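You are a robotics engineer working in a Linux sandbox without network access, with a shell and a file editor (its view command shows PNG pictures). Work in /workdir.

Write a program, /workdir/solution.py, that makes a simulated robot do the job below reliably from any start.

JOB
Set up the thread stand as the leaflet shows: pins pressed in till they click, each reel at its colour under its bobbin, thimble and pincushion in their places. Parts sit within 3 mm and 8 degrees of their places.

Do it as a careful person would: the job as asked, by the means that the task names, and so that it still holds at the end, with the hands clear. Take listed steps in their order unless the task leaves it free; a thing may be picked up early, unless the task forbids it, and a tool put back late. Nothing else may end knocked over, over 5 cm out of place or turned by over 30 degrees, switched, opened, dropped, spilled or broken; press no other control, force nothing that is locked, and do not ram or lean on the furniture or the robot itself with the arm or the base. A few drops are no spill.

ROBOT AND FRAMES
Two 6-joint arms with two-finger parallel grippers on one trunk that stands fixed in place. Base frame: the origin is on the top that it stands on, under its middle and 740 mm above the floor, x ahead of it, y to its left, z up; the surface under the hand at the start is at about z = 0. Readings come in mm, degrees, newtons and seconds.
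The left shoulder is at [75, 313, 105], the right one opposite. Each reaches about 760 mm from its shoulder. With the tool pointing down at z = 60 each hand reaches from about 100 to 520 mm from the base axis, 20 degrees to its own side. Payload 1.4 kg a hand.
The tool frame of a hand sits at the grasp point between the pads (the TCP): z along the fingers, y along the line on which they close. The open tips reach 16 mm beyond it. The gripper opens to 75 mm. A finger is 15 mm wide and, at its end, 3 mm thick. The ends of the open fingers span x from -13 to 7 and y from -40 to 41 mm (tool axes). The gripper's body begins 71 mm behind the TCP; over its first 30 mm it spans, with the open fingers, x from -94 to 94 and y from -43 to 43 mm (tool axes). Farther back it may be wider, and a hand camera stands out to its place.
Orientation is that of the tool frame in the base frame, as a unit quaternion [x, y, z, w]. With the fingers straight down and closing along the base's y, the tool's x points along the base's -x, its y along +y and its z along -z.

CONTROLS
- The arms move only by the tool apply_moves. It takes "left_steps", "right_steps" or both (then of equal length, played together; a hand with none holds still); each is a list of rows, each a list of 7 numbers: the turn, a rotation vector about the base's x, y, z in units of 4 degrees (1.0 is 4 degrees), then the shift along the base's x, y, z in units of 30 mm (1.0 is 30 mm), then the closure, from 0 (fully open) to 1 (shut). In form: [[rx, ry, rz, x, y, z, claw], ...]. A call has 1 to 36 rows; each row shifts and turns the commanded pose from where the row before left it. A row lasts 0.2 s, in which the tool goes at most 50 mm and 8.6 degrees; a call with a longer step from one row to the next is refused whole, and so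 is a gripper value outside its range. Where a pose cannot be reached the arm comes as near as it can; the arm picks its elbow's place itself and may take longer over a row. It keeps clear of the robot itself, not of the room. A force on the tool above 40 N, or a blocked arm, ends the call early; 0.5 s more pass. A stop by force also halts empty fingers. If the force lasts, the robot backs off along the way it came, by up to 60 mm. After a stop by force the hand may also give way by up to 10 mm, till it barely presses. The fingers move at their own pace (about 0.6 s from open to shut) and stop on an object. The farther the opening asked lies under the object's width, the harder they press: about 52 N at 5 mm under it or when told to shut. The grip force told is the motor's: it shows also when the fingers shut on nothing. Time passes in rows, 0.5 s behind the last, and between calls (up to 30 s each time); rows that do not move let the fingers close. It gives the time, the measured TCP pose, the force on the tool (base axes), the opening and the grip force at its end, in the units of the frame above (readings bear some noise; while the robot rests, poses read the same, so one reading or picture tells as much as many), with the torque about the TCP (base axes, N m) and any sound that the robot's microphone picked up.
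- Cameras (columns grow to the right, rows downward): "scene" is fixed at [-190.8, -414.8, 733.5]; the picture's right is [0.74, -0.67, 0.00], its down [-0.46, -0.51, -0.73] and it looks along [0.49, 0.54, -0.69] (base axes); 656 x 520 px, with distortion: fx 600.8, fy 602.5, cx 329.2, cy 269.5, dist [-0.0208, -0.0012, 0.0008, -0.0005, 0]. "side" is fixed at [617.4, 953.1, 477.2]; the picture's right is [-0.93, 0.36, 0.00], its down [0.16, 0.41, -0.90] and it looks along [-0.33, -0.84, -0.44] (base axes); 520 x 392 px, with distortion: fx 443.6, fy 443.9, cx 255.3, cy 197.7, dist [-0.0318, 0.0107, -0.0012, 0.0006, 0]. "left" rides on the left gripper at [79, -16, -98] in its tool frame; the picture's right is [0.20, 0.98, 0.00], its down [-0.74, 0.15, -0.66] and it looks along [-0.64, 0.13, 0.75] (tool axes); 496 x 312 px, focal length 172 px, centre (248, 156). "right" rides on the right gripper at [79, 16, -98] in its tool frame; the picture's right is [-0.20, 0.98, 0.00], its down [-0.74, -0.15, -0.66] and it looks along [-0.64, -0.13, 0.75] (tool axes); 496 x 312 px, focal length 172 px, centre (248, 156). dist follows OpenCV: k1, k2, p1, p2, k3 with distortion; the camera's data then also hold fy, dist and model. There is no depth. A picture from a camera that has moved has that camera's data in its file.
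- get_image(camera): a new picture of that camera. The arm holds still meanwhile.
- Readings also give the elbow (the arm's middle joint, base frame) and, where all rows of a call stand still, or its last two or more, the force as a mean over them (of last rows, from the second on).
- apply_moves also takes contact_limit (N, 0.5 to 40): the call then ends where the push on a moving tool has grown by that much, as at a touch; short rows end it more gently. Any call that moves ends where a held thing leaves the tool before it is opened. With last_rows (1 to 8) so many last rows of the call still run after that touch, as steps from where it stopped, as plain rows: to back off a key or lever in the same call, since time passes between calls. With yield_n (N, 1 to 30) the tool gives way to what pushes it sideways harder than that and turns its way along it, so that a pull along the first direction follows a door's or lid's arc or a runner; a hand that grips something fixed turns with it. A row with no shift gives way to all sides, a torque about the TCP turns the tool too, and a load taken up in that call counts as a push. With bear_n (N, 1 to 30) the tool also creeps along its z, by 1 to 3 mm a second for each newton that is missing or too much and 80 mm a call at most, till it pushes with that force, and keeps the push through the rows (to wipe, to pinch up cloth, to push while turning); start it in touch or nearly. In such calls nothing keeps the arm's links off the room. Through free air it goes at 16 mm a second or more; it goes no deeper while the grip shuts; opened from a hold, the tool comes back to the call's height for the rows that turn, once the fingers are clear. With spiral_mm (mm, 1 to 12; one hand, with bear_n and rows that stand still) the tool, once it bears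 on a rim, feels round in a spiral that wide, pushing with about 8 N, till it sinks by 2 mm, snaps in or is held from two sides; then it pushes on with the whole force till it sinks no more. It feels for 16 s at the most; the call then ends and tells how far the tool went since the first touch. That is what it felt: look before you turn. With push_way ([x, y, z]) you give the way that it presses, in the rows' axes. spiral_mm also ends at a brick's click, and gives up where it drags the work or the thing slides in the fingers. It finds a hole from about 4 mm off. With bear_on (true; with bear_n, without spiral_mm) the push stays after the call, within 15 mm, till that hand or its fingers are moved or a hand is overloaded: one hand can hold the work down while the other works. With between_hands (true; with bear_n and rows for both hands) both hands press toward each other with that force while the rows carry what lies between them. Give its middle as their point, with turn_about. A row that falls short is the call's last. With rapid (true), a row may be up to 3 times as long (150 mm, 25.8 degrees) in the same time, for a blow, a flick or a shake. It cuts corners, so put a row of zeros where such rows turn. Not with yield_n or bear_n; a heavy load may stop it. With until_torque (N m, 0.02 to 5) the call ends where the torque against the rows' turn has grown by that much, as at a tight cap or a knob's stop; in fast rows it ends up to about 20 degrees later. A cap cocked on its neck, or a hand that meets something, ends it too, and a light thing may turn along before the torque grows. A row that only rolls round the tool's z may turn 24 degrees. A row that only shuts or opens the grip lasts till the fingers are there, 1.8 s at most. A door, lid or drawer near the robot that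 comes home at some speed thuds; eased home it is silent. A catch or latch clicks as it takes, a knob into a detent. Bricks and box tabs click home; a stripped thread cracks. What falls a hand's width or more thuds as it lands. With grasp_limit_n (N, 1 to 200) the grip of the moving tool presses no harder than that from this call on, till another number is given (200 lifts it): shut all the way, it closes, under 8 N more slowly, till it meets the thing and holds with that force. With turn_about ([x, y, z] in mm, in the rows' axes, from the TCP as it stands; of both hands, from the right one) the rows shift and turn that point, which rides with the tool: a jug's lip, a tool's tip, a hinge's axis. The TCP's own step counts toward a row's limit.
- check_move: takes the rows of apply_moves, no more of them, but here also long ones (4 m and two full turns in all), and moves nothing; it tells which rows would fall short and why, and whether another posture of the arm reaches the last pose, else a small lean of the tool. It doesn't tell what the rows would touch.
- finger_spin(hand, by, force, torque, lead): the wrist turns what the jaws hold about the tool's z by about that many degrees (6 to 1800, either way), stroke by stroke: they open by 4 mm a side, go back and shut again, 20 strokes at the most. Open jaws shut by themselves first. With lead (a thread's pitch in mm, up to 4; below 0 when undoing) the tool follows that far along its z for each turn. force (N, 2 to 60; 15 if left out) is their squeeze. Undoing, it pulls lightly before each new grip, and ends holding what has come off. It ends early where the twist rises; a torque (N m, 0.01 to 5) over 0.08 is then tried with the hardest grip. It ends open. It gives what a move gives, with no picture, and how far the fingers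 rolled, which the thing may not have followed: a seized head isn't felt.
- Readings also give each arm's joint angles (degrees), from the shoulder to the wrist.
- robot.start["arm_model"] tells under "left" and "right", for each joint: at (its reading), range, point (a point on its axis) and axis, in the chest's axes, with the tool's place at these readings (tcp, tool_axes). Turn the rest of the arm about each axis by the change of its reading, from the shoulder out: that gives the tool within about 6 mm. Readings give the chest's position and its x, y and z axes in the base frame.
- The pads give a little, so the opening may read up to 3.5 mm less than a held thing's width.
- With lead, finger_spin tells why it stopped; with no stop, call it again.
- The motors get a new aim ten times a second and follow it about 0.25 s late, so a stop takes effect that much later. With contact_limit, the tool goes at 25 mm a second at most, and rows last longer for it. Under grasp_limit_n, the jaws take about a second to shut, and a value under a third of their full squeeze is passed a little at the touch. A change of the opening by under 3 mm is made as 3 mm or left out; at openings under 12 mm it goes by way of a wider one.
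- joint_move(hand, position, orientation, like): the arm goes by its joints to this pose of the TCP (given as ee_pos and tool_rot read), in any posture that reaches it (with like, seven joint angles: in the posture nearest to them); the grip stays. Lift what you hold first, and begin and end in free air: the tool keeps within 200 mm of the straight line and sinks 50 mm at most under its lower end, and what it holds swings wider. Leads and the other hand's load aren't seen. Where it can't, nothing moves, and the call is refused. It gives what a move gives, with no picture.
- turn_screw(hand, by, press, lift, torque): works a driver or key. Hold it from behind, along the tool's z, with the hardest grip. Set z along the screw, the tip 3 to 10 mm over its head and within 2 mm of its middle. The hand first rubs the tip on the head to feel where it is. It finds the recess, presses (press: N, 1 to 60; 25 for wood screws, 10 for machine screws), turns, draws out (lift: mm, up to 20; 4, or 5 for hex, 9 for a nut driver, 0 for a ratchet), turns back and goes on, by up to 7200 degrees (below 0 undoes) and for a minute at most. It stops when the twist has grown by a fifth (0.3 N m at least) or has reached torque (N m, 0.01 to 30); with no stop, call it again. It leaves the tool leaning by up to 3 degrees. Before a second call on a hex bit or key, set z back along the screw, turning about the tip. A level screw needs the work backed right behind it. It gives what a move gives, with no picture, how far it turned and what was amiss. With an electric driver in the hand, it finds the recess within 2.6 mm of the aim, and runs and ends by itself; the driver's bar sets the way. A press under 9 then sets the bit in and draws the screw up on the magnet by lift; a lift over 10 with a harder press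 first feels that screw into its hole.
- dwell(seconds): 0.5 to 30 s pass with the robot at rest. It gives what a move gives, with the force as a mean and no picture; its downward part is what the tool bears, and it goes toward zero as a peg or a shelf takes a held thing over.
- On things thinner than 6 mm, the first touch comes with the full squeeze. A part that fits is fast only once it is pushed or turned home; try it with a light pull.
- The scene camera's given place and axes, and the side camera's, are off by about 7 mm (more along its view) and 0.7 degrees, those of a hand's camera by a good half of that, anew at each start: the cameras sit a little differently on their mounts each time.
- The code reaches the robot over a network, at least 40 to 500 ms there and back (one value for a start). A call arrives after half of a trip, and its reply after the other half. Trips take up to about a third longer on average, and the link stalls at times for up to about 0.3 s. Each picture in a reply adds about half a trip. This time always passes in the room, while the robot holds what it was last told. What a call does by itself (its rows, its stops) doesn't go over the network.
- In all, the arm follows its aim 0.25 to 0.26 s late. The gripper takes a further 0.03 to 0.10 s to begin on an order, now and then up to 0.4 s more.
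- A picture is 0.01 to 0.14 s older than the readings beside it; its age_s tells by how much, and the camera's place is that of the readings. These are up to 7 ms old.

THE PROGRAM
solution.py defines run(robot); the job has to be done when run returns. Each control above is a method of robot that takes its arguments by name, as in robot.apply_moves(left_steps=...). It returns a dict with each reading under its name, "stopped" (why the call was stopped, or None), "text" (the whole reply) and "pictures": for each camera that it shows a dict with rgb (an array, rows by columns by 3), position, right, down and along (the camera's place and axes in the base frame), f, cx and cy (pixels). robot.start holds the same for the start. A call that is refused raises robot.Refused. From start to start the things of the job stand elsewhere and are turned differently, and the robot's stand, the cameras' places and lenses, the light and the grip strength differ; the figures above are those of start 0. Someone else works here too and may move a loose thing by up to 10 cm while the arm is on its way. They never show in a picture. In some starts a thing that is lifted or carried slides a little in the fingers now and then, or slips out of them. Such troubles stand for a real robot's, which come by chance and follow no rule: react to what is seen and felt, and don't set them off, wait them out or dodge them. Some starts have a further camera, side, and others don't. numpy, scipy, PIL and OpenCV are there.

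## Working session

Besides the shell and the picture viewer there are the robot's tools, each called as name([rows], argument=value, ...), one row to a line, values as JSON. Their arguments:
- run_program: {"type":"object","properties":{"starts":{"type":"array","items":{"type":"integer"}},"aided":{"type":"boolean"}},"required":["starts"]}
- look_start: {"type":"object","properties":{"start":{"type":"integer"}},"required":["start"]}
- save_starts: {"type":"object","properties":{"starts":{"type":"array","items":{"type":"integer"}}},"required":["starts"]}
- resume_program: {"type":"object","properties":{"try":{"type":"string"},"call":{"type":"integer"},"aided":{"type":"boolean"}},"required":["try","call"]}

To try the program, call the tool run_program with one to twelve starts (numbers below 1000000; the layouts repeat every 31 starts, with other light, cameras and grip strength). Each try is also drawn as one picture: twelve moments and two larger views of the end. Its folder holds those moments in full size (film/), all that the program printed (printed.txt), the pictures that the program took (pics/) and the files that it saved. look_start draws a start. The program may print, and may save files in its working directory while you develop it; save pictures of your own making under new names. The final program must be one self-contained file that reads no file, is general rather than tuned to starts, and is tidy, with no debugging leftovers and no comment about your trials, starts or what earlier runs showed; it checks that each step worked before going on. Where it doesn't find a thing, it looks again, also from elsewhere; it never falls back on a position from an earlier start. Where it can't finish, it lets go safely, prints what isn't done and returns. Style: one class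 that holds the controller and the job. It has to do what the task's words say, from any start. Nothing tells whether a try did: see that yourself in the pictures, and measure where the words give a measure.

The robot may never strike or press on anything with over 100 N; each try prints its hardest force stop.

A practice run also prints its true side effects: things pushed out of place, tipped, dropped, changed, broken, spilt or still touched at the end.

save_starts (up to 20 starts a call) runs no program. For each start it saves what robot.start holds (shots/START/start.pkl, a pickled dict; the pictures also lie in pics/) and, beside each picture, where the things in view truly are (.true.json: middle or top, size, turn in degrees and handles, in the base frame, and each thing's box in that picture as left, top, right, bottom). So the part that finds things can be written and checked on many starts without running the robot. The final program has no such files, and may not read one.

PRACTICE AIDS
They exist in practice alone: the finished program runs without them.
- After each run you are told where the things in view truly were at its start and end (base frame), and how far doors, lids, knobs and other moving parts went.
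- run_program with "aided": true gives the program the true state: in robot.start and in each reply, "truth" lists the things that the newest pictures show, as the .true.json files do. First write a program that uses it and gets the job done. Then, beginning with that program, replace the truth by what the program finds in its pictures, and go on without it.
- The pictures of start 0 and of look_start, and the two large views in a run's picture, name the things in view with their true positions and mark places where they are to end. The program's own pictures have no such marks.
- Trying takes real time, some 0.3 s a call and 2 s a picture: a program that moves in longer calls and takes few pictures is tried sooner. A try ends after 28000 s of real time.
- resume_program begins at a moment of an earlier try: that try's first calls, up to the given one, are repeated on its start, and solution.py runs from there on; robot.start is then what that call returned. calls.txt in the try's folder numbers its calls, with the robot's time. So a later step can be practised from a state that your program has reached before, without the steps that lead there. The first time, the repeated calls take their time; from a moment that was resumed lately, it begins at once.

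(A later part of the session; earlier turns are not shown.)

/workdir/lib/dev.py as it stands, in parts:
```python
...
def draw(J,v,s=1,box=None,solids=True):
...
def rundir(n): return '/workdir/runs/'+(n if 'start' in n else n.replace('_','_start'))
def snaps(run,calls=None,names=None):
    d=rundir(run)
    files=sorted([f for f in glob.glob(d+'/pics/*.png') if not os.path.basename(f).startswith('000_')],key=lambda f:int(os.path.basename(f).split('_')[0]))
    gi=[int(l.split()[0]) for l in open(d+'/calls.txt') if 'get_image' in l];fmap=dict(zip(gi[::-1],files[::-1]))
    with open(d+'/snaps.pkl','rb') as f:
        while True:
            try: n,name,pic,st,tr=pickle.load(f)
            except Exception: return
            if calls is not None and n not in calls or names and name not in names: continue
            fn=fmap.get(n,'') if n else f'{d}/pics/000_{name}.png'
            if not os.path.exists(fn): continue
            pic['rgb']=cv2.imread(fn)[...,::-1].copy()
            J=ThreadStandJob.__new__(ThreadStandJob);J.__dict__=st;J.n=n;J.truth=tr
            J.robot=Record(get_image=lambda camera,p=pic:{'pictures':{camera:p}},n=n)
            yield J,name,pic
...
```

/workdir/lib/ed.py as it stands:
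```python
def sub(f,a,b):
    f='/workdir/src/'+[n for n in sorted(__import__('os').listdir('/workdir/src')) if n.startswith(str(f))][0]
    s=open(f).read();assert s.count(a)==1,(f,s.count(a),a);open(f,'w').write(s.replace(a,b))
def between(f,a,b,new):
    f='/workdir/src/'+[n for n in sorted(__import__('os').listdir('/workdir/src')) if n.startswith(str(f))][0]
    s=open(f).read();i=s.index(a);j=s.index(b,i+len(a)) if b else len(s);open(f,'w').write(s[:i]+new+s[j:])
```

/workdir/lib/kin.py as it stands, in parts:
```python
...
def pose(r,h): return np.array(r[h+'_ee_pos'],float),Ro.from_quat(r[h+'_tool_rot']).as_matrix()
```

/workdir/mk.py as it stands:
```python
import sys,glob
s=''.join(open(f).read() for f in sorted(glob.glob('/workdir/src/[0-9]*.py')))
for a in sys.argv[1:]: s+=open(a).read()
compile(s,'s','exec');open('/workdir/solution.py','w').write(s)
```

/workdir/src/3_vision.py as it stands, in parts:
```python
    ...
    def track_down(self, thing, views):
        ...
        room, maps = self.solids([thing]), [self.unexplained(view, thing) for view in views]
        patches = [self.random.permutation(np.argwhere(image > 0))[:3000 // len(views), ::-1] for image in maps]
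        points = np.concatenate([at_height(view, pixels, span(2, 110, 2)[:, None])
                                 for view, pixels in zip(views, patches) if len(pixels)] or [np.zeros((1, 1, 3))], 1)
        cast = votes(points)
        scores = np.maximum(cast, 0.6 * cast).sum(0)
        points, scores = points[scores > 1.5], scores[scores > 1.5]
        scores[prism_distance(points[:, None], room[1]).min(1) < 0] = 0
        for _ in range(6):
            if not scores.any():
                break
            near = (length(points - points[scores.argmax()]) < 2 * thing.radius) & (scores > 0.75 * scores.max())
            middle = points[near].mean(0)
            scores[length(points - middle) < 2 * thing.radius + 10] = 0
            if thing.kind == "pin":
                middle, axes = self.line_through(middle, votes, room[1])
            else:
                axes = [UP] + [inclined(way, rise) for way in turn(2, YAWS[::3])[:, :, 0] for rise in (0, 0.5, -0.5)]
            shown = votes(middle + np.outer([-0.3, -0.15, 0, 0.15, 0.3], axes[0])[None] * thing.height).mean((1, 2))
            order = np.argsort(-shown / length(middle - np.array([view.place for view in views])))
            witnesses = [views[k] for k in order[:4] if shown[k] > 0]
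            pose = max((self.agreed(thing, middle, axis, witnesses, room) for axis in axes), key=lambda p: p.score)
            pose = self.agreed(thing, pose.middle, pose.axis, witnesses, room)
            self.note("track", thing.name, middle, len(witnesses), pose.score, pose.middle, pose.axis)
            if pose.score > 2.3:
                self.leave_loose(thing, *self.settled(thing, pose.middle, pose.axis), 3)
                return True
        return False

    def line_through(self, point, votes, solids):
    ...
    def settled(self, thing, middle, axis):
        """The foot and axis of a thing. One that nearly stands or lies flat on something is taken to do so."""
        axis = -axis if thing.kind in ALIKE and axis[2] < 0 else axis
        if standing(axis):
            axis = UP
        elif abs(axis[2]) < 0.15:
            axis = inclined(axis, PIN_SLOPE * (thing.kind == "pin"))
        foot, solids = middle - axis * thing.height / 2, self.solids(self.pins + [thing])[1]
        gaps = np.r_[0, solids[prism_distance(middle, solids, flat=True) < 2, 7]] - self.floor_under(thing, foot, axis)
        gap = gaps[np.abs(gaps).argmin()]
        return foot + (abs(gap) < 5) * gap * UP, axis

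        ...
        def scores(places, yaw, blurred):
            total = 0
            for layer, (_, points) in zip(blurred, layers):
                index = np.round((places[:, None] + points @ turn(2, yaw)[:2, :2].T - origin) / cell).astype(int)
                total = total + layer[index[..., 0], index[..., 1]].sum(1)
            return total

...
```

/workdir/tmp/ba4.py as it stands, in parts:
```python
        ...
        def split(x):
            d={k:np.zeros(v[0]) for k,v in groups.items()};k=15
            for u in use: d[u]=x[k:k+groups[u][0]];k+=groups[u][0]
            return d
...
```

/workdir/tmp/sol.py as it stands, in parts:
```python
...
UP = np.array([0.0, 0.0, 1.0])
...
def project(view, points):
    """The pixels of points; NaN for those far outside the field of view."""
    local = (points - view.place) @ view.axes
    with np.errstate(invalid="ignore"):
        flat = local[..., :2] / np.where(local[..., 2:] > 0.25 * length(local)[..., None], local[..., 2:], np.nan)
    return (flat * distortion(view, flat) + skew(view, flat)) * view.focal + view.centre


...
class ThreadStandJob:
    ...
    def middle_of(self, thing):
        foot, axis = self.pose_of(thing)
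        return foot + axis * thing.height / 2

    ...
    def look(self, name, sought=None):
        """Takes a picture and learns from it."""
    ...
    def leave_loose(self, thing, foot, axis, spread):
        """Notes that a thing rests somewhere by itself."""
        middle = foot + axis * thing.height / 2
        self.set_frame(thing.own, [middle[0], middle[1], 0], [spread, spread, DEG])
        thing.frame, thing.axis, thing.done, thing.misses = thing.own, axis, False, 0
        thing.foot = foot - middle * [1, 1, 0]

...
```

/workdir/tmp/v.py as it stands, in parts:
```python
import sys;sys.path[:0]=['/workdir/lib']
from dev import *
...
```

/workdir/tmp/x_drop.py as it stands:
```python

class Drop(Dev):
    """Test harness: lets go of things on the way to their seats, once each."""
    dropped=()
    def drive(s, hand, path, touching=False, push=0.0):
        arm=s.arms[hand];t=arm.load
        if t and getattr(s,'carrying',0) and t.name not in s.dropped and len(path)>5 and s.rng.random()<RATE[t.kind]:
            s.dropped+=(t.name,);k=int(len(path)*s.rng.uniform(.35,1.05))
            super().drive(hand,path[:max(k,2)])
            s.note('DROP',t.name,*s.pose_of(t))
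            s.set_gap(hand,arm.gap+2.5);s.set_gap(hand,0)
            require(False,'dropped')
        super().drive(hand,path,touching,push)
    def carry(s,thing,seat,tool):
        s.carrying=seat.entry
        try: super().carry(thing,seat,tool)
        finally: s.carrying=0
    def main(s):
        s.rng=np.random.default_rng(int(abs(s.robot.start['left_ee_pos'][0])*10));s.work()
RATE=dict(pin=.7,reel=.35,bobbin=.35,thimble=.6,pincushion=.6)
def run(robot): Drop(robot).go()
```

View /workdir/tmp/a.png

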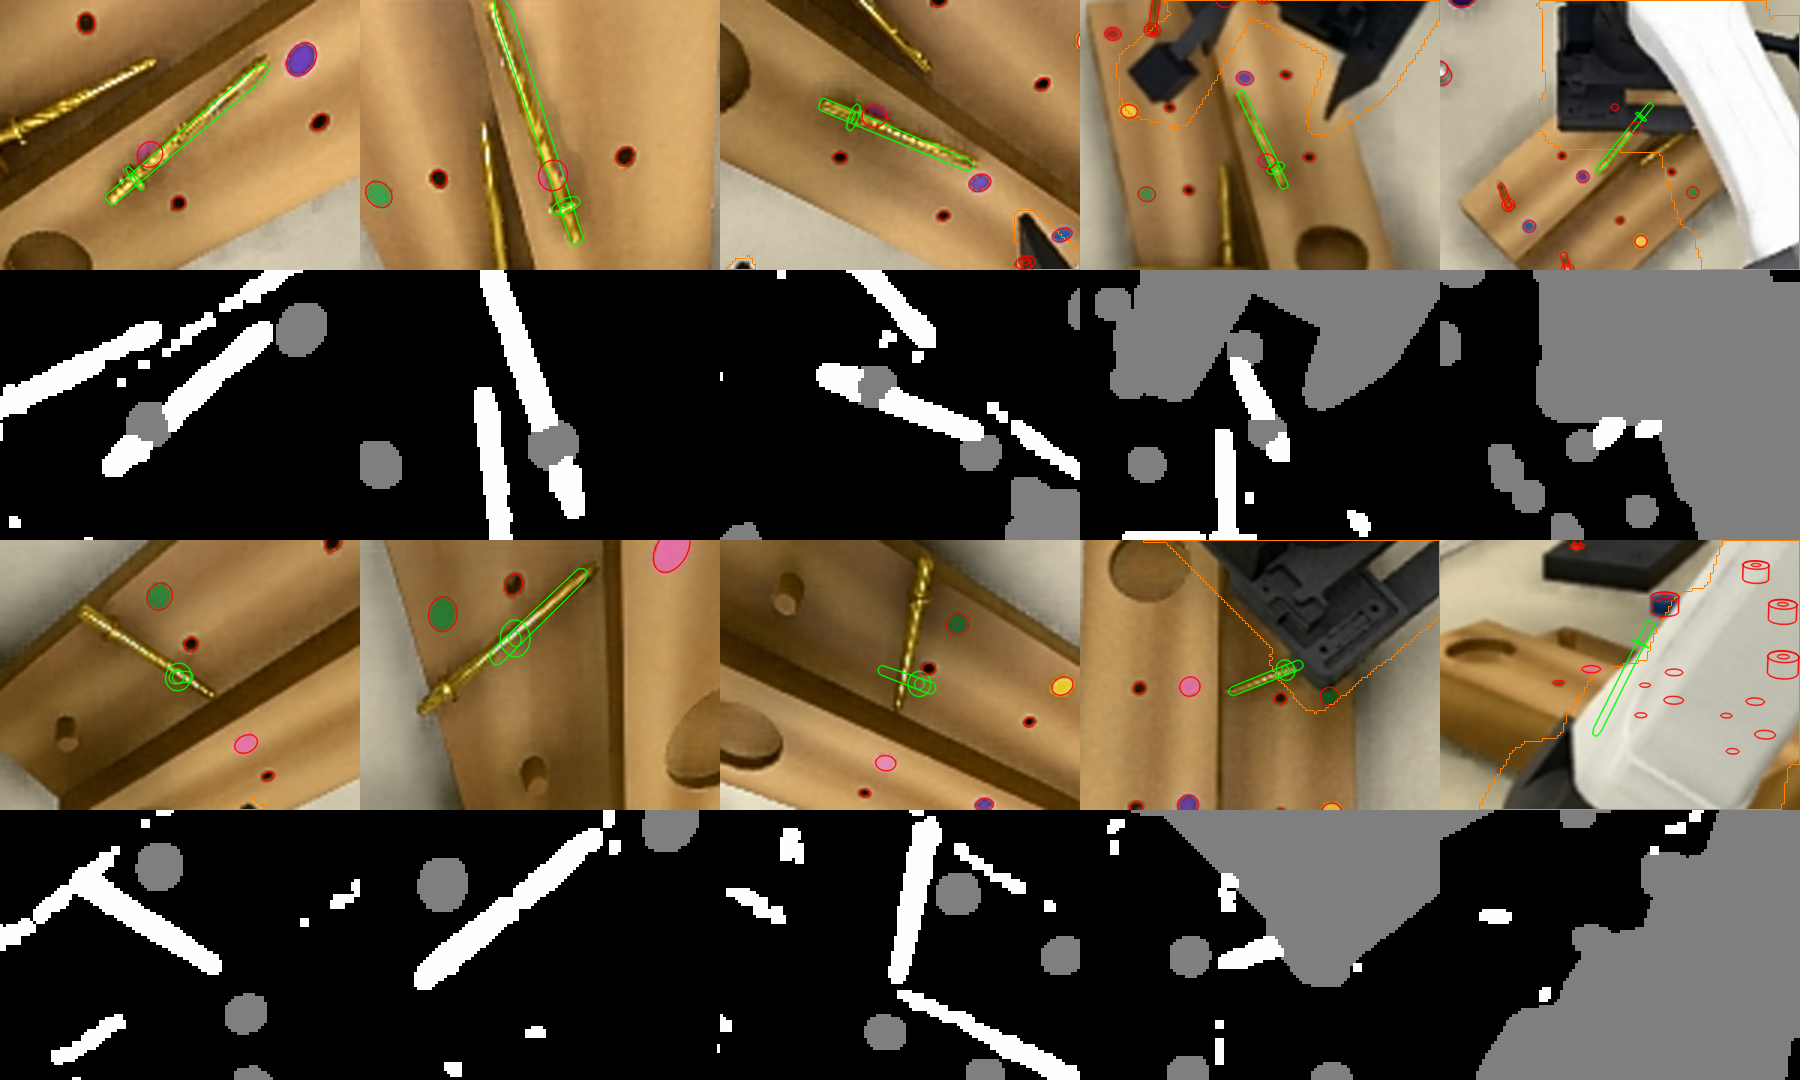

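```bash
cd /workdir && PYTHONPATH=lib python - <<'E'
from ed import *
sub(3,'''        for _ in range(6):
            if not scores.any():
                break
''','''        best = Record(score=0)
        for _ in range(8):
            if not scores.any() or best.score > 4.5:
                break
''')
sub(3,'''            if pose.score > 2.3:
                self.leave_loose(thing, *self.settled(thing, pose.middle, pose.axis), 3)
                return True
        return False
''','''            best = max(best, pose, key=lambda p: p.score)
        if best.score > 2.3:
            self.leave_loose(thing, *self.settled(thing, best.middle, best.axis), 3)
        return best.score > 2.3
''')
E
python tmp/t7.py a 031_10 031_11 031_13 031_14 031_15 031_18 2>&1 | cut -c1-220
```

```text
031_10 130 pin 2 True 1s ['4/6.5'] [ 326.29 -213.09   24.  ] [0. 0. 1.] plans 579 0.0
031_10 160 pin 3 True 1s ['4/5.9'] [ 348.   -193.33   30.95] [-0.7  -0.72 -0.05] plans 28 11.3
031_10 235 pin 5 True 2s ['4/4.0', '3/1.2', '4/2.8', '2/1.0', '4/6.4'] [ 330.62 -147.4    54.95] [-0.85  0.52 -0.05] plans 113 5.5
031_11 136 pin 2 True 1s ['3/4.8'] [377.62 132.69   0.46] [ 0.93  0.36 -0.05] plans 9 54.6
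031_11 170 pin 3 True 1s ['4/5.8'] [369.47 181.09  48.  ] [0. 0. 1.] plans 463 0.0
031_11 238 pin 5 True 1s ['4/5.8'] [388.82 199.53  44.21] [-0.64 -0.02  0.77] plans 14 7.6
031_11 274 pin 6 True 1s ['4/6.0'] [375.1  123.03   0.  ] [0. 0. 1.] plans 416 5.8
031_13 138 pin 2 True 1s ['4/5.8'] [361.24 -65.65  20.  ] [0. 0. 1.] plans 631 0.0
031_13 168 pin 3 True 1s ['3/5.2'] [352.61  41.64   6.95] [ 0.76 -0.64 -0.05] plans 144 15.4
031_13 237 pin 5 True 1s ['3/5.5'] [358.87 -66.03  20.  ] [0. 0. 1.] plans 602 1.2
031_13 281 pin 6 True 2s ['4/3.1', '4/3.1', '4/3.2', '4/2.9', '1/0.0', '4/3.1', '4/3.2', '4/2.2'] [391.86 -24.19   0.  ] [0. 0. 1.] plans 500 0.0
031_14 143 pin 2 True 1s ['3/5.0'] [349.42 -82.41   0.  ] [0. 0. 1.] plans 582 0.0
031_14 175 pin 3 True 1s ['1/0.0', '0/0.0', '4/6.8'] [350.97 -15.08   6.95] [ 0.97  0.23 -0.05] plans 138 36.2
031_14 283 pin 5 True 1s ['1/0.0', '2/0.0', '3/2.5', '4/5.5'] [396.61 -50.51   6.95] [-0.32  0.95 -0.05] plans 9 27.9
031_14 313 pin 6 True 1s ['4/4.8'] [362.65  48.06  24.  ] [0. 0. 1.] plans 658 0.0
031_15 127 pin 2 True 1s ['2/0.0', '4/1.2', '4/2.6', '4/5.7'] [258.14 -61.09  22.79] [-0.1   0.99 -0.05] plans 99 23.9
031_15 157 pin 3 True 1s ['4/5.2'] [ 337.27 -101.67    6.95] [ 0.87 -0.48 -0.05] plans 82 6.7
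031_15 235 pin 5 True 1s ['4/6.5'] [ 363.39 -190.55    6.95] [-0.88 -0.47 -0.05] plans 14 14.4
031_18 125 pin 2 True 2s ['4/4.4', '4/4.5', '4/4.5', '4/4.6'] [284.79  73.04   0.  ] [0. 0. 1.] plans 654 0.0
031_18 158 pin 3 True 2s ['3/3.0', '2/2.7', '2/2.6', '3/2.7', '3/5.0'] [291.89 139.17  30.95] [ 0.96  0.28 -0.05] plans 19 49.0
031_18 238 pin 5 True 1s ['4/4.9'] [349.05  67.11   6.95] [-0.98  0.18 -0.05] plans 35 17.2
031_18 273 pin 6 True 1s ['3/4.2', '3/5.0'] [282.43 222.94  49.93] [-0.45  0.46  0.77] plans 17 0.8
```

```bash
cd /workdir && PYTHONPATH=lib python - <<'E'
from ed import *
sub(3,"return foot + (abs(gap) < 5) * gap * UP, axis","return foot + (-5 < gap < 12) * gap * UP, axis")
E
python mk.py src/dev.py tmp/x_drop.py; cat tmp/n.py
```

```text
import sys,glob,re
for f in sorted(glob.glob('/workdir/runs/%s*/notes.txt'%sys.argv[1])):
    L=open(f).read().split('\n');out=[];nb=0;dabs=0
    for l in L:
        w=l.split()
        if len(w)<2: continue
        if w[1]=='barred': nb+=1
        if w[1]=='dab': dabs+=1
        if w[1] in('TROUBLE','MORE','unconfirmed','slid'): out.append(re.sub(r'\s+',' ',l.replace('TROUBLE ','').replace(' None','').replace(' snap',''))[:int(sys.argv[2]) if len(sys.argv)>2 else 60])
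    print(f.split('/')[-2],'barred',nb,'dabs',dabs,' '.join(re.sub(r'\.\d+','',L[-2]).split()[1:]),*out,sep=' | ')
```

run_program(starts=[10,11,13,14,15,18], aided=true)

```text
start 10: the program ran to its end; ended at 5580 s after 2533 calls; force stops 0; side effects: none; picture: runs/033_start10/film.png
truly, at the start (base frame, mm): thread stand middle [282.0, -131.0, 24.0], turned -39.0 degrees; red cotton reel middle [375.0, 202.0, 21.0], turned -143.0 degrees; red wound bobbin middle [111.0, -444.0, 6.0], turned 133.0 degrees; yellow cotton reel middle [213.0, 132.0, 21.0], turned 180.0 degrees; yellow wound bobbin middle [124.0, -490.0, 6.0], turned 65.0 degrees; green cotton reel middle [366.0, 268.0, 21.0], turned -46.0 degrees; green wound bobbin middle [166.0, -337.0, 6.0], turned -98.0 degrees; blue cotton reel middle [286.0, 109.0, 21.0], turned -60.0 degrees; blue wound bobbin middle [233.0, -391.0, 6.0], turned -100.0 degrees; purple cotton reel middle [438.0, 46.0, 21.0], turned 159.0 degrees; purple wound bobbin middle [186.0, -391.0, 6.0], turned 48.0 degrees; pink cotton reel middle [294.0, 286.0, 21.0], turned 100.0 degrees; pink wound bobbin middle [244.0, -348.0, 6.0], turned -111.0 degrees; steel thimble middle [355.0, 53.0, 11.0], turned 79.0 degrees; red pincushion middle [105.0, 90.0, 19.0], turned -128.0 degrees; brass reel pin middle [378.0, -344.0, 48.0], turned -92.0 degrees
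truly, at the end (base frame, mm): thread stand middle [282.0, -131.0, 24.0], turned -39.0 degrees; red cotton reel middle [180.0, -92.0, 47.0], turned 147.0 degrees; red wound bobbin middle [179.0, -92.0, 74.0], turned -70.0 degrees; yellow cotton reel middle [230.0, -133.0, 47.0], turned 157.0 degrees; yellow wound bobbin middle [231.0, -132.0, 74.0], turned -175.0 degrees; green cotton reel middle [366.0, 268.0, 21.0], turned -46.0 degrees; green wound bobbin middle [166.0, -337.0, 6.0], turned -98.0 degrees; blue cotton reel middle [225.0, -33.0, 71.0], turned -60.0 degrees; blue wound bobbin middle [226.0, -34.0, 98.0], turned 4.0 degrees; purple cotton reel middle [438.0, 46.0, 21.0], turned 159.0 degrees; purple wound bobbin middle [186.0, -391.0, 6.0], turned 48.0 degrees; pink cotton reel middle [327.0, -115.0, 71.0], turned 47.0 degrees; pink wound bobbin middle [327.0, -116.0, 98.0], turned -50.0 degrees; steel thimble middle [374.0, -162.0, 46.0], turned -80.0 degrees; red pincushion middle [411.0, -279.0, 19.0], turned -150.0 degrees; brass reel pin middle [251.0, -127.0, 28.0], turned -131.0 degrees
Not done: a pin: it is not where it was seen
Not done: a pin: the fingers missed it
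Not done: green reel: an earlier step is not done
Not done: purple reel: an earlier step is not done
Not done: green bobbin: an earlier step is not done
Not done: purple bobbin: an earlier step is not done
Not done: the thimble: it is not to be seen
Not done: the pincushion: it did not get to its seat

start 11: the program ran to its end; ended at 3190 s after 1908 calls; force stops 0; side effects: none; picture: runs/033_start11/film.png
truly, at the start (base frame, mm): thread stand middle [340.0, 235.0, 24.0], turned -174.0 degrees; red cotton reel middle [450.0, 562.0, 21.0], turned 126.0 degrees; red wound bobbin middle [223.0, 40.0, 6.0], turned -168.0 degrees; yellow cotton reel middle [158.0, 414.0, 21.0], turned -107.0 degrees; yellow wound bobbin middle [305.0, -162.0, 6.0], turned -137.0 degrees; green cotton reel middle [341.0, 578.0, 21.0], turned 0.0 degrees; green wound bobbin middle [108.0, 164.0, 6.0], turned -128.0 degrees; blue cotton reel middle [366.0, 425.0, 21.0], turned 177.0 degrees; blue wound bobbin middle [166.0, 33.0, 6.0], turned -80.0 degrees; purple cotton reel middle [471.0, 446.0, 21.0], turned -42.0 degrees; purple wound bobbin middle [71.0, 26.0, 6.0], turned -33.0 degrees; pink cotton reel middle [170.0, 655.0, 21.0], turned -116.0 degrees; pink wound bobbin middle [285.0, 14.0, 6.0], turned 69.0 degrees; steel thimble middle [205.0, 488.0, 11.0], turned 138.0 degrees; red pincushion middle [93.0, 439.0, 19.0], turned -125.0 degrees; brass reel pin middle [370.0, 51.0, 48.0], turned -88.0 degrees
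truly, at the end (base frame, mm): thread stand middle [340.0, 236.0, 24.0], turned -173.0 degrees; red cotton reel middle [440.0, 280.0, 47.0], turned 5.0 degrees; red wound bobbin middle [439.0, 280.0, 74.0], turned -114.0 degrees; yellow cotton reel middle [376.0, 273.0, 47.0], turned -120.0 degrees; yellow wound bobbin middle [389.0, 94.0, 6.0], turned 75.0 degrees; green cotton reel middle [311.0, 265.0, 47.0], turned 5.0 degrees; green wound bobbin middle [311.0, 266.0, 74.0], turned -100.0 degrees; blue cotton reel middle [448.0, 207.0, 71.0], turned 140.0 degrees; blue wound bobbin middle [448.0, 208.0, 98.0], turned -50.0 degrees; purple cotton reel middle [384.0, 199.0, 71.0], turned -80.0 degrees; purple wound bobbin middle [383.0, 200.0, 98.0], turned -33.0 degrees; pink cotton reel middle [319.0, 192.0, 71.0], turned 154.0 degrees; pink wound bobbin middle [318.0, 192.0, 98.0], turned 98.0 degrees; steel thimble middle [240.0, 262.0, 35.0], turned 94.0 degrees; red pincushion middle [247.0, 188.0, 57.0], turned 95.0 degrees; brass reel pin middle [440.0, 281.0, 50.0], turned -100.0 degrees
Not done: yellow bobbin: no hand can take it
Not done: the thimble: it did not get to its seat

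start 13: the program ran to its end; ended at 4115 s after 2075 calls; force stops 1, the hardest at 40 N; side effects: none; picture: runs/033_start13/film.png
truly, at the start (base frame, mm): thread stand middle [276.0, 126.0, 24.0], turned 82.0 degrees; red cotton reel middle [369.0, 416.0, 21.0], turned -74.0 degrees; red wound bobbin middle [93.0, -127.0, 6.0], turned -11.0 degrees; yellow cotton reel middle [347.0, 365.0, 21.0], turned -168.0 degrees; yellow wound bobbin middle [144.0, -224.0, 6.0], turned -159.0 degrees; green cotton reel middle [456.0, 503.0, 21.0], turned 169.0 degrees; green wound bobbin middle [101.0, 38.0, 6.0], turned -56.0 degrees; blue cotton reel middle [146.0, 271.0, 21.0], turned 93.0 degrees; blue wound bobbin middle [249.0, -130.0, 6.0], turned -111.0 degrees; purple cotton reel middle [455.0, 294.0, 21.0], turned -13.0 degrees; purple wound bobbin middle [87.0, -14.0, 6.0], turned 29.0 degrees; pink cotton reel middle [381.0, 496.0, 21.0], turned -174.0 degrees; pink wound bobbin middle [249.0, -75.0, 6.0], turned -112.0 degrees; steel thimble middle [274.0, 374.0, 11.0], turned -141.0 degrees; red pincushion middle [167.0, 431.0, 19.0], turned -99.0 degrees; brass reel pin middle [348.0, -77.0, 48.0], turned -80.0 degrees
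truly, at the end (base frame, mm): thread stand middle [276.0, 126.0, 24.0], turned 82.0 degrees; red cotton reel middle [294.0, 18.0, 47.0], turned -163.0 degrees; red wound bobbin middle [293.0, 18.0, 74.0], turned 33.0 degrees; yellow cotton reel middle [347.0, 365.0, 21.0], turned -168.0 degrees; yellow wound bobbin middle [144.0, -224.0, 6.0], turned -159.0 degrees; green cotton reel middle [312.0, 146.0, 47.0], turned 109.0 degrees; green wound bobbin middle [313.0, 145.0, 74.0], turned -57.0 degrees; blue cotton reel middle [220.0, 28.0, 71.0], turned -27.0 degrees; blue wound bobbin middle [221.0, 27.0, 98.0], turned -91.0 degrees; purple cotton reel middle [231.0, 92.0, 71.0], turned -125.0 degrees; purple wound bobbin middle [229.0, 91.0, 98.0], turned -30.0 degrees; pink cotton reel middle [239.0, 157.0, 71.0], turned 115.0 degrees; pink wound bobbin middle [238.0, 156.0, 98.0], turned 128.0 degrees; steel thimble middle [343.0, 288.0, 9.0], turned 44.0 degrees; red pincushion middle [253.0, 226.0, 57.0], turned -176.0 degrees; brass reel pin middle [293.0, 18.0, 50.0], turned 158.0 degrees
Not done: a pin: there is no room to set it down
Not done: yellow reel: an earlier step is not done
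Not done: yellow bobbin: an earlier step is not done
Not done: the thimble: it is not to be seen

start 14: the program ran to its end; ended at 5721 s after 3372 calls; force stops 0; side effects: none; picture: runs/033_start14/film.png
truly, at the start (base frame, mm): thread stand middle [256.0, 100.0, 24.0], turned 7.0 degrees; red cotton reel middle [377.0, 327.0, 21.0], turned -158.0 degrees; red wound bobbin middle [329.0, -321.0, 6.0], turned -23.0 degrees; yellow cotton reel middle [264.0, 386.0, 21.0], turned -35.0 degrees; yellow wound bobbin middle [209.0, -186.0, 6.0], turned 156.0 degrees; green cotton reel middle [486.0, 417.0, 21.0], turned 158.0 degrees; green wound bobbin middle [203.0, -38.0, 6.0], turned -12.0 degrees; blue cotton reel middle [410.0, 233.0, 21.0], turned -41.0 degrees; blue wound bobbin middle [328.0, -32.0, 6.0], turned -133.0 degrees; purple cotton reel middle [345.0, 278.0, 21.0], turned 91.0 degrees; purple wound bobbin middle [80.0, -52.0, 6.0], turned 168.0 degrees; pink cotton reel middle [292.0, 321.0, 21.0], turned -36.0 degrees; pink wound bobbin middle [265.0, -104.0, 6.0], turned 74.0 degrees; steel thimble middle [144.0, 271.0, 11.0], turned -53.0 degrees; red pincushion middle [203.0, 367.0, 19.0], turned -92.0 degrees; brass reel pin middle [400.0, -123.0, 48.0], turned -114.0 degrees
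truly, at the end (base frame, mm): thread stand middle [255.0, 98.0, 24.0], turned 8.0 degrees; red cotton reel middle [157.0, 50.0, 47.0], turned -153.0 degrees; red wound bobbin middle [156.0, 49.0, 74.0], turned 72.0 degrees; yellow cotton reel middle [350.0, 241.0, 14.0], turned 95.0 degrees; yellow wound bobbin middle [209.0, -186.0, 6.0], turned 156.0 degrees; green cotton reel middle [284.0, 68.0, 47.0], turned 92.0 degrees; green wound bobbin middle [285.0, 69.0, 74.0], turned 19.0 degrees; blue cotton reel middle [146.0, 122.0, 71.0], turned -92.0 degrees; blue wound bobbin middle [145.0, 122.0, 98.0], turned -140.0 degrees; purple cotton reel middle [347.0, 280.0, 21.0], turned 93.0 degrees; purple wound bobbin middle [80.0, -52.0, 6.0], turned 168.0 degrees; pink cotton reel middle [273.0, 142.0, 71.0], turned -106.0 degrees; pink wound bobbin middle [274.0, 142.0, 98.0], turned -156.0 degrees; steel thimble middle [357.0, 75.0, 35.0], turned -133.0 degrees; red pincushion middle [346.0, 149.0, 57.0], turned -174.0 degrees; brass reel pin middle [145.0, 122.0, 73.0], turned 82.0 degrees
Not done: a pin: it is not to be seen
Not done: yellow reel: it is not to be seen
Not done: purple reel: an earlier step is not done
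Not done: yellow bobbin: an earlier step is not done
Not done: blue bobbin: it did not get to its seat
Not done: purple bobbin: an earlier step is not done

start 15: the program ran to its end; ended at 2843 s after 1375 calls; force stops 0; side effects: none; picture: runs/033_start15/film.png
truly, at the start (base frame, mm): thread stand middle [224.0, 28.0, 24.0], turned -12.0 degrees; red cotton reel middle [542.0, 229.0, 21.0], turned 104.0 degrees; red wound bobbin middle [154.0, -328.0, 6.0], turned 9.0 degrees; yellow cotton reel middle [257.0, 281.0, 21.0], turned -96.0 degrees; yellow wound bobbin middle [269.0, -330.0, 6.0], turned 87.0 degrees; green cotton reel middle [371.0, 320.0, 21.0], turned 6.0 degrees; green wound bobbin middle [248.0, -218.0, 6.0], turned 150.0 degrees; blue cotton reel middle [419.0, 130.0, 21.0], turned 149.0 degrees; blue wound bobbin middle [329.0, -186.0, 6.0], turned 123.0 degrees; purple cotton reel middle [345.0, 196.0, 21.0], turned 60.0 degrees; purple wound bobbin middle [306.0, -289.0, 6.0], turned -128.0 degrees; pink cotton reel middle [434.0, 298.0, 21.0], turned -5.0 degrees; pink wound bobbin middle [203.0, -126.0, 6.0], turned 78.0 degrees; steel thimble middle [296.0, 231.0, 11.0], turned -58.0 degrees; red pincushion middle [195.0, 323.0, 19.0], turned -64.0 degrees; brass reel pin middle [384.0, -234.0, 48.0], turned -80.0 degrees
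truly, at the end (base frame, mm): thread stand middle [224.0, 28.0, 24.0], turned -12.0 degrees; red cotton reel middle [114.0, 17.0, 47.0], turned 34.0 degrees; red wound bobbin middle [114.0, 16.0, 74.0], turned 117.0 degrees; yellow cotton reel middle [178.0, 3.0, 47.0], turned -163.0 degrees; yellow wound bobbin middle [177.0, 3.0, 74.0], turned 169.0 degrees; green cotton reel middle [241.0, -9.0, 47.0], turned -62.0 degrees; green wound bobbin middle [241.0, -10.0, 74.0], turned -177.0 degrees; blue cotton reel middle [129.0, 90.0, 71.0], turned 73.0 degrees; blue wound bobbin middle [129.0, 89.0, 98.0], turned -177.0 degrees; purple cotton reel middle [193.0, 75.0, 71.0], turned -37.0 degrees; purple wound bobbin middle [194.0, 76.0, 98.0], turned -14.0 degrees; pink cotton reel middle [256.0, 63.0, 71.0], turned -58.0 degrees; pink wound bobbin middle [256.0, 63.0, 98.0], turned 115.0 degrees; steel thimble middle [312.0, -29.0, 35.0], turned -96.0 degrees; red pincushion middle [326.0, 45.0, 57.0], turned -149.0 degrees; brass reel pin middle [256.0, 62.0, 74.0], turned -173.0 degrees

start 18: the program ran to its end; ended at 2899 s after 1714 calls; force stops 0; side effects: none; picture: runs/033_start18/film.png
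truly, at the start (base frame, mm): thread stand middle [253.0, 186.0, 24.0], turned -3.0 degrees; red cotton reel middle [370.0, 540.0, 21.0], turned 149.0 degrees; red wound bobbin middle [92.0, -142.0, 6.0], turned 13.0 degrees; yellow cotton reel middle [401.0, 468.0, 21.0], turned -39.0 degrees; yellow wound bobbin middle [197.0, -129.0, 6.0], turned 117.0 degrees; green cotton reel middle [331.0, 648.0, 21.0], turned -41.0 degrees; green wound bobbin middle [103.0, -16.0, 6.0], turned 126.0 degrees; blue cotton reel middle [152.0, 402.0, 21.0], turned 81.0 degrees; blue wound bobbin middle [205.0, -58.0, 6.0], turned -166.0 degrees; purple cotton reel middle [329.0, 434.0, 21.0], turned 78.0 degrees; purple wound bobbin middle [214.0, -8.0, 6.0], turned -108.0 degrees; pink cotton reel middle [254.0, 654.0, 21.0], turned -51.0 degrees; pink wound bobbin middle [280.0, 17.0, 6.0], turned -98.0 degrees; steel thimble middle [167.0, 332.0, 11.0], turned 17.0 degrees; red pincushion middle [179.0, 536.0, 19.0], turned -71.0 degrees; brass reel pin middle [346.0, 8.0, 48.0], turned -75.0 degrees
truly, at the end (base frame, mm): thread stand middle [253.0, 186.0, 24.0], turned -3.0 degrees; red cotton reel middle [146.0, 159.0, 47.0], turned 57.0 degrees; red wound bobbin middle [145.0, 158.0, 74.0], turned 15.0 degrees; yellow cotton reel middle [212.0, 154.0, 47.0], turned -114.0 degrees; yellow wound bobbin middle [210.0, 155.0, 74.0], turned 147.0 degrees; green cotton reel middle [276.0, 152.0, 47.0], turned -140.0 degrees; green wound bobbin middle [276.0, 152.0, 74.0], turned 169.0 degrees; blue cotton reel middle [151.0, 231.0, 71.0], turned -47.0 degrees; blue wound bobbin middle [150.0, 231.0, 98.0], turned -128.0 degrees; purple cotton reel middle [216.0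, 228.0, 71.0], turned -137.0 degrees; purple wound bobbin middle [215.0, 228.0, 98.0], turned -62.0 degrees; pink cotton reel middle [254.0, 654.0, 21.0], turned -51.0 degrees; pink wound bobbin middle [280.0, 17.0, 6.0], turned -98.0 degrees; steel thimble middle [348.0, 144.0, 35.0], turned -78.0 degrees; red pincushion middle [351.0, 218.0, 57.0], turned -155.0 degrees; brass reel pin middle [211.0, 155.0, 50.0], turned 139.0 degrees
Not done: a pin: no hand can take it
Not done: pink reel: an earlier step is not done
Not done: pink bobbin: an earlier step is not done
```

```bash
cd /workdir && cat > tmp/d1.py <<'E'
import sys,glob,re
for f in sorted(glob.glob('/workdir/runs/%s*/notes.txt'%sys.argv[1])):
    print('==',f.split('/')[-2]);cur='';tr=None
    short={'it is not where it was seen':'NW','the fingers missed it':'MISS','no hand can take it':'NOHAND','it is not to be seen':'UNSEEN','it has been moved':'MOVED','there is no room to set it down':'NOROOM','it does not go in':'NOGO','dropped':''}
    for l in open(f):
        w=l.split()
        if len(w)<2: continue
        if w[1]=='DROP':
            if cur: print(cur[:int(sys.argv[2]) if len(sys.argv)>2 else 230])
            cur=f'{w[0]} {w[2]} {w[3]}:';name=w[2]+' '+w[3];done=False
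        if not cur or done: continue
        if w[1]=='plan' and name==w[2]+' '+w[3]:
            a=[float(x) for x in re.findall(r'\[(.*?)\]',l)[-1].split()];p=[float(x) for x in re.findall(r'\[(.*?)\]',l)[-2].split()]
            cur+=f' {w[0]}P(z{p[2]:.0f},{a[2]:.1f})'
        if w[1]=='TROUBLE':
            t=l.split('TROUBLE ')[1];cur+=' '+next((v for k,v in short.items() if t.startswith(k)),t[:32].replace(' ','_'))
        if w[1]=='placed' and name==w[2]+' '+w[3]: cur+=' '+('SEAT' if last=='seated' else 'down');done=last=='seated'
        if w[1] in('seated','shut','TROUBLE'): last=w[1]
    print(cur[:230])
E
python tmp/d1.py 033
```

```text
== 033_start10
#98 pin 1: 
#127 pin 2:  #146P(z7,-0.1) NW
#175 pin 3:  #197P(z27,0.4) SEAT
#408 pin 5: 
#438 pin 6:  it_left_the_fingers_None_snap
 the_stand_has_been_moved_None_sn the_stand_has_been_moved_None_sn NOROOM NOROOM NOROOM NW NW NW #847P(z31,-0.1) MISS #861P(z31,-0.1) NW #881P(z31,-0.1) NW #903P(z31,-0.1) NW #926P(z31,-0
#1648 the thimble:  UNSEEN UNSEEN UNSEEN UNSEEN UNSEEN NOGO NOGO
#2153 the pincushion:  #2172P(z0,1.0) NOGO down UNSEEN UNSEEN UNSEEN UNSEEN UNSEEN UNSEEN #2261P(z0,1.0) NOGO down #2354P(z0,1.0) NOGO down #2438P(z0,1.0) NOGO down
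== 033_start11
#98 pin 1:  SEAT
#220 pin 3:  it_has_slid_in_the_fingers_None_ down #255P(z0,1.0) NW #263P(z0,1.0) MISS
#302 pin 4:  #321P(z31,-0.1) MISS #332P(z31,-0.1) NW MISS NW #399P(z7,-0.1) SEAT
#545 pin 5:  the_left_arm_has_met_something_s #577P(z48,1.0) NOGO NOGO the_left_arm_has_met_something_s #815P(z0,1.0) SEAT
#1077 red reel:  #1171P(z15,0.0) SEAT
#1411 yellow bobbin:  #1430P(z48,1.0) MISS #1444P(z48,1.0) #1463P(z48,1.0) NW #1485P(z10,0.2) NOROOM NOROOM NOROOM NOROOM NOROOM down
#1566 blue bobbin:  #1586P(z48,1.0) #1604P(z48,1.0) #1609P(z48,1.0) SEAT
#1656 purple bobbin:  #1675P(z10,0.0) SEAT
== 033_start13
#98 pin 1:  #118P(z7,-0.1) NOGO it_has_slid_in_the_fingers_None_ down #391P(z7,-0.1) NW #408P(z7,-0.1) SEAT
#472 pin 2: 
#503 pin 3:  #527P(z7,-0.1) MISS the_stand_has_been_moved_None_
 the_stand_has_been_moved_None_
 the_stand_has_been_moved_None_

#878 pin 4:  #1112P(z7,-0.1) down #1145P(z7,-0.1) NOROOM NOROOM NOROOM NOROOM NOROOM NOROOM NOROOM NOROOM down
#1183 red reel:  #1202P(z0,1.0) SEAT
#1276 blue reel:  #1298P(z39,0.0) NW #1314P(z39,0.0) SEAT
#1364 purple reel:  #1383P(z15,0.0) SEAT
#1606 pink bobbin:  #1624P(z48,1.0) #1641P(z48,1.0) NW #1663P(z10,0.0) SEAT
#1714 the thimble:  #1733P(z0,1.0) NW #1755P(z22,0.0) NW NOHAND NOHAND NOHAND
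#1789 the pincushion:  #1808P(z0,1.0) SEAT
== 033_start14
#95 pin 1:  NOGO NOGO down #417P(z0,1.0) NW #521P(z7,-0.1) SEAT
#573 pin 2: 
#618 pin 3: 
#660 pin 4:  #682P(z9,1.0) NW #789P(z26,0.7) NOGO SEAT
#1170 pin 6:  the_stand_has_been_moved_None_sn the_stand_has_been_moved_None_sn the_stand_has_been_moved_None_sn NW NW NOGO it_has_slid_in_the_fingers_None_ NOGO NOROOM NOROOM NOROOM NW UNSEEN UNSEEN UNSEEN UNSEEN UNSEEN UNSEEN
#2378 red reel:  #2398P(z0,1.0) SEAT
#2433 yellow reel:  UNSEEN UNSEEN #2588P(z13,0.5) NW UNSEEN UNSEEN
#2747 green reel:  #2769P(z24,1.0) SEAT
#2856 pink reel:  #2874P(z0,1.0) SEAT
#3046 red bobbin:  #3064P(z0,1.0) SEAT
#3161 pink bobbin:  #3180P(z10,0.3) SEAT
== 033_start15
#94 pin 1:  #181P(z7,-0.1) SEAT
#261 pin 3:  SEAT
#380 pin 4:  #399P(z0,1.0) SEAT
#455 pin 5:  #481P(z55,-0.1) SEAT
#536 pin 6:  #556P(z7,-0.1) down #595P(z7,-0.1) SEAT
#680 yellow reel:  #698P(z0,1.0) SEAT
#757 blue reel:  #775P(z63,0.0) NW #795P(z63,0.0) NW #814P(z63,0.0) NW #833P(z63,0.0) NW #851P(z63,0.0) NW
#871 purple reel: 
#960 red bobbin:  #982P(z24,1.0) #998P(z24,1.0) NW #1021P(z10,0.0) down #1047P(z10,0.0) SEAT
#1124 green bobbin:  #1146P(z0,1.0) SEAT
#1213 purple bobbin:  #1233P(z24,1.0) SEAT
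#1266 pink bobbin:  #1287P(z48,1.0) SEAT
== 033_start18
#96 pin 1:  #118P(z26,0.6) it_has_slid_in_the_fingers_None_ down
#217 pin 2:  it_is_out_of_reach_None_snap

#436 pin 3: 
#546 pin 4: 
#626 pin 6:  #644P(z24,1.0) NOGO SEAT
#1176 purple reel:  #1269P(z15,0.0) down #1293P(z15,0.0) NW #1311P(z15,0.0) down #1339P(z0,1.0) SEAT
#1491 purple bobbin: 
#1556 the pincushion:  #1574P(z48,1.0) NOGO down #1669P(z0,1.0) NW #1684P(z0,1.0) SEAT
```

```bash
cd /workdir && cat > tmp/s.py <<'E'
import sys,re
run=sys.argv[1].replace('_','_start');a,b=int(sys.argv[2]),int(sys.argv[3]);skip=sys.argv[4].split(',') if len(sys.argv)>4 else ['load','barred','hover','stance']
for l in open('/workdir/runs/%s/notes.txt'%run):
    w=l.split()
    if len(w)>1 and w[0][0]=='#' and a<=int(w[0][1:])<=b and w[1] not in skip:
        l=re.sub(r'-?\d+\.\d*',lambda m:('%.2f'%float(m[0])).replace('0.','.') if abs(float(m[0]))<1 else '%.1f'%float(m[0]) if abs(float(m[0]))<30 else '%.0f'%float(m[0]),l)
        print(re.sub(r'\s+',' ',l).replace('[ ','[').replace(' ]',']').replace(' None','').replace(' snap','')[:150])
E
python tmp/s.py 033_10 98 200 | head -40
```

```text
#98 DROP pin 1 [208 -112 61] [.03 .04 1.0] 
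#100 TROUBLE dropped 
#113 track pin 1 [244 -148 61] 3 1.4 [247 -147 61] [-.12 -.18 .98] 
#113 track pin 1 [244 -135 27.1] 4 4.3 [240 -128 19.2] [.60 -.13 -.79] 
#113 track pin 1 [242 -136 29.8] 4 6.6 [245 -134 25.8] [.81 -.58 -.01] 
#117 plan pin 2 .00 right [.17 -.04 -.98] [.00 .00 1.0] 21 [376 -394 8.0] [.00 .00 1.0] 
#120 take 39 0 [-.90 -.21 .79] 
#122 take 0 0 [.61 .04 .28] 
#123 shut 4.2 
#127 DROP pin 2 [337 -224 60] [.03 .00 1.0] 
#129 TROUBLE dropped 
#142 track pin 2 [331 -227 34] 1 0 [331 -227 34] [-.26 -.34 .90] 
#142 track pin 2 [409 -142 28.9] 2 0 [409 -142 28.9] [-.54 -.33 .77] 
#142 track pin 2 [381 -286 9.7] 4 6.4 [382 -287 3.0] [-.66 -.74 .07] 
#146 plan pin 2 18.4 right [.47 .53 -.71] [-1.0 -1.1 1.0] 15 [408 -257 7.0] [-.67 -.74 -.05] 
#149 take 39 2 [-.12 1.2 1.5] 
#149 TROUBLE it is not where it was seen 
#162 track pin 2 [381 -287 8.3] 4 6.6 [381 -287 4.1] [.66 .75 -.05] 
#165 plan pin 3 .01 right [.17 -.04 -.98] [.00 .00 1.0] 21 [373 -444 8.0] [.00 .00 1.0] 
#168 take 39 0 [.19 -.30 .50] 
#170 take 0 0 [-.16 .45 -.41] 
#171 shut 4.2 
#175 DROP pin 3 [234 -124 62] [.02 .02 1.0] 
#177 TROUBLE dropped 
#190 track pin 3 [249 -128 46] 4 6.4 [250 -124 42] [.67 .60 .44] 
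#197 plan pin 3 16.8 left [-.48 -.43 -.77] [.00 .00 1.0] 21 [224 -148 26.7] [.67 .60 .44] 
```

```bash
cd /workdir && cat tmp/v.py; grep -n get_image runs/033_start10/calls.txt | awk '$1+0>=140' | head -3 | cut -c1-80; cat > tmp/w.py <<'E'
"""crops round the thing that a failed take was after: tmp/w.py RUN:call ... (call of the TROUBLE note)"""
import sys,re;sys.path[:0]=['/workdir/lib']
from dev import *
rows=[]
for arg in sys.argv[1:]:
    run,a=arg.split(':');a=int(a)
    N=[l for l in open(rundir(run)+'/notes.txt') if re.match(r'#\d+ plan',l) and int(l.split()[0][1:])<=a][-1].split();p=int(N[0][1:]);nm=N[2]+' '+N[3]
    gi=[int(l.split()[0]) for l in open(rundir(run)+'/calls.txt') if 'get_image' in l]
    calls=[g for g in gi if p<g<=a];calls=calls[:2]+calls[2:][-1:];r=[]
    for J,name,pic in snaps(run,calls):
        t=[t for t in J.parts if t.name==nm][0];J.note=lambda *w:0;m0=J.measure;log=[]
        def m(view,th,*k):
            x=m0(view,th,*k)
            if th is t: log.append('q%.2f v%.2f s%s'%(x[0].quality,x[0].visible,x[1] and '%.2f'%x[1].support))
            return x
        J.measure=m;v=J.look(name,t)
        c=np.clip(np.nan_to_num(project(v,J.middle_of(t))),[75,56],v.size-[75,56]).astype(int)
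        im=draw(J,v,2,(c[0]-75,c[1]-56,c[0]+75,c[1]+56),False)
        cv2.putText(im,f'{run[4:]}#{J.n} {nm}',(3,14),0,.5,(255,0,0),2);cv2.putText(im,' '.join(log[-1:]),(3,216),0,.5,(255,0,0),2);r.append(im)
    rows.append(np.concatenate(r+[np.zeros((224,300,3),np.uint8)]*(3-len(r)),1))
rows+=[0*rows[0]]*(len(rows)%2)
cv2.imwrite('tmp/a.png',np.concatenate([np.concatenate(rows[k:k+2],1) for k in range(0,len(rows),2)])[...,::-1])
E
for r in 10 11 13 14 15 18; do echo $r $(grep "not where it was\|missed it" runs/033_start$r/notes.txt | awk '{print $1 substr($5,1,1)}' | tr -d '#'); done
```

```text
import sys;sys.path[:0]=['/workdir/lib']
from dev import *
run=sys.argv[1];calls=list(map(int,sys.argv[2].split(',')));box=tuple(map(int,sys.argv[3].split(','))) if len(sys.argv)>3 else None;sc=float(sys.argv[4]) if len(sys.argv)>4 else 1.3
ims=[]
for J,name,pic in snaps(run,calls):
    v=J.look(name);im=draw(J,v,sc if name in SIDES else sc*.6,box if name in SIDES else None,solids=False) if os.environ.get('RAW')!='1' else cv2.resize(pic['rgb'][box[1]:box[3],box[0]:box[2]] if box and name in SIDES else pic['rgb'],None,fx=sc,fy=sc,interpolation=cv2.INTER_CUBIC)
    cv2.putText(im,f'{J.n} {name}',(5,18),0,.6,(255,255,0),2);ims.append(im)
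H,W=max(i.shape[0] for i in ims),max(i.shape[1] for i in ims);n=max(1,min(len(ims),int(1950//W)))
ims=[np.pad(i,((0,H-i.shape[0]),(0,W-i.shape[1]),(0,0))) for i in ims];ims+=[0*ims[0]]*(-len(ims)%n)
cv2.imwrite('tmp/a.png',np.concatenate([np.concatenate(ims[k:k+n],1) for k in range(0,len(ims),n)])[...,::-1])
140:140 313.8 s get_image
141:141 314.5 s get_image
142:142 315.5 s get_image
10 149n 707n 808n 829n 855m 865n 887n 910n 931n 953n 981n 1003n 1025n 1044n 1071n 1118n 1142n 1164n 1184n 1209n 1230n 1252n 1274n 1293n 1321m
11 256n 270m 327m 335n 367m 373n 962m 1439m 1468n
13 392n 537m 1260n 1307n 1644n 1738n 1758n
14 418n 689n 1735n 1826n 2322n 2591n 3243n 3351n
15 778n 799n 817n 836n 855n 999n
18 1296n 1670n
```

```bash
cd /workdir && python tmp/w.py 033_10:149 033_10:865 033_11:256 033_11:270 033_11:327 033_11:335 033_11:1439 033_11:1468 033_13:392 033_13:537
```

```text
(no output)
```

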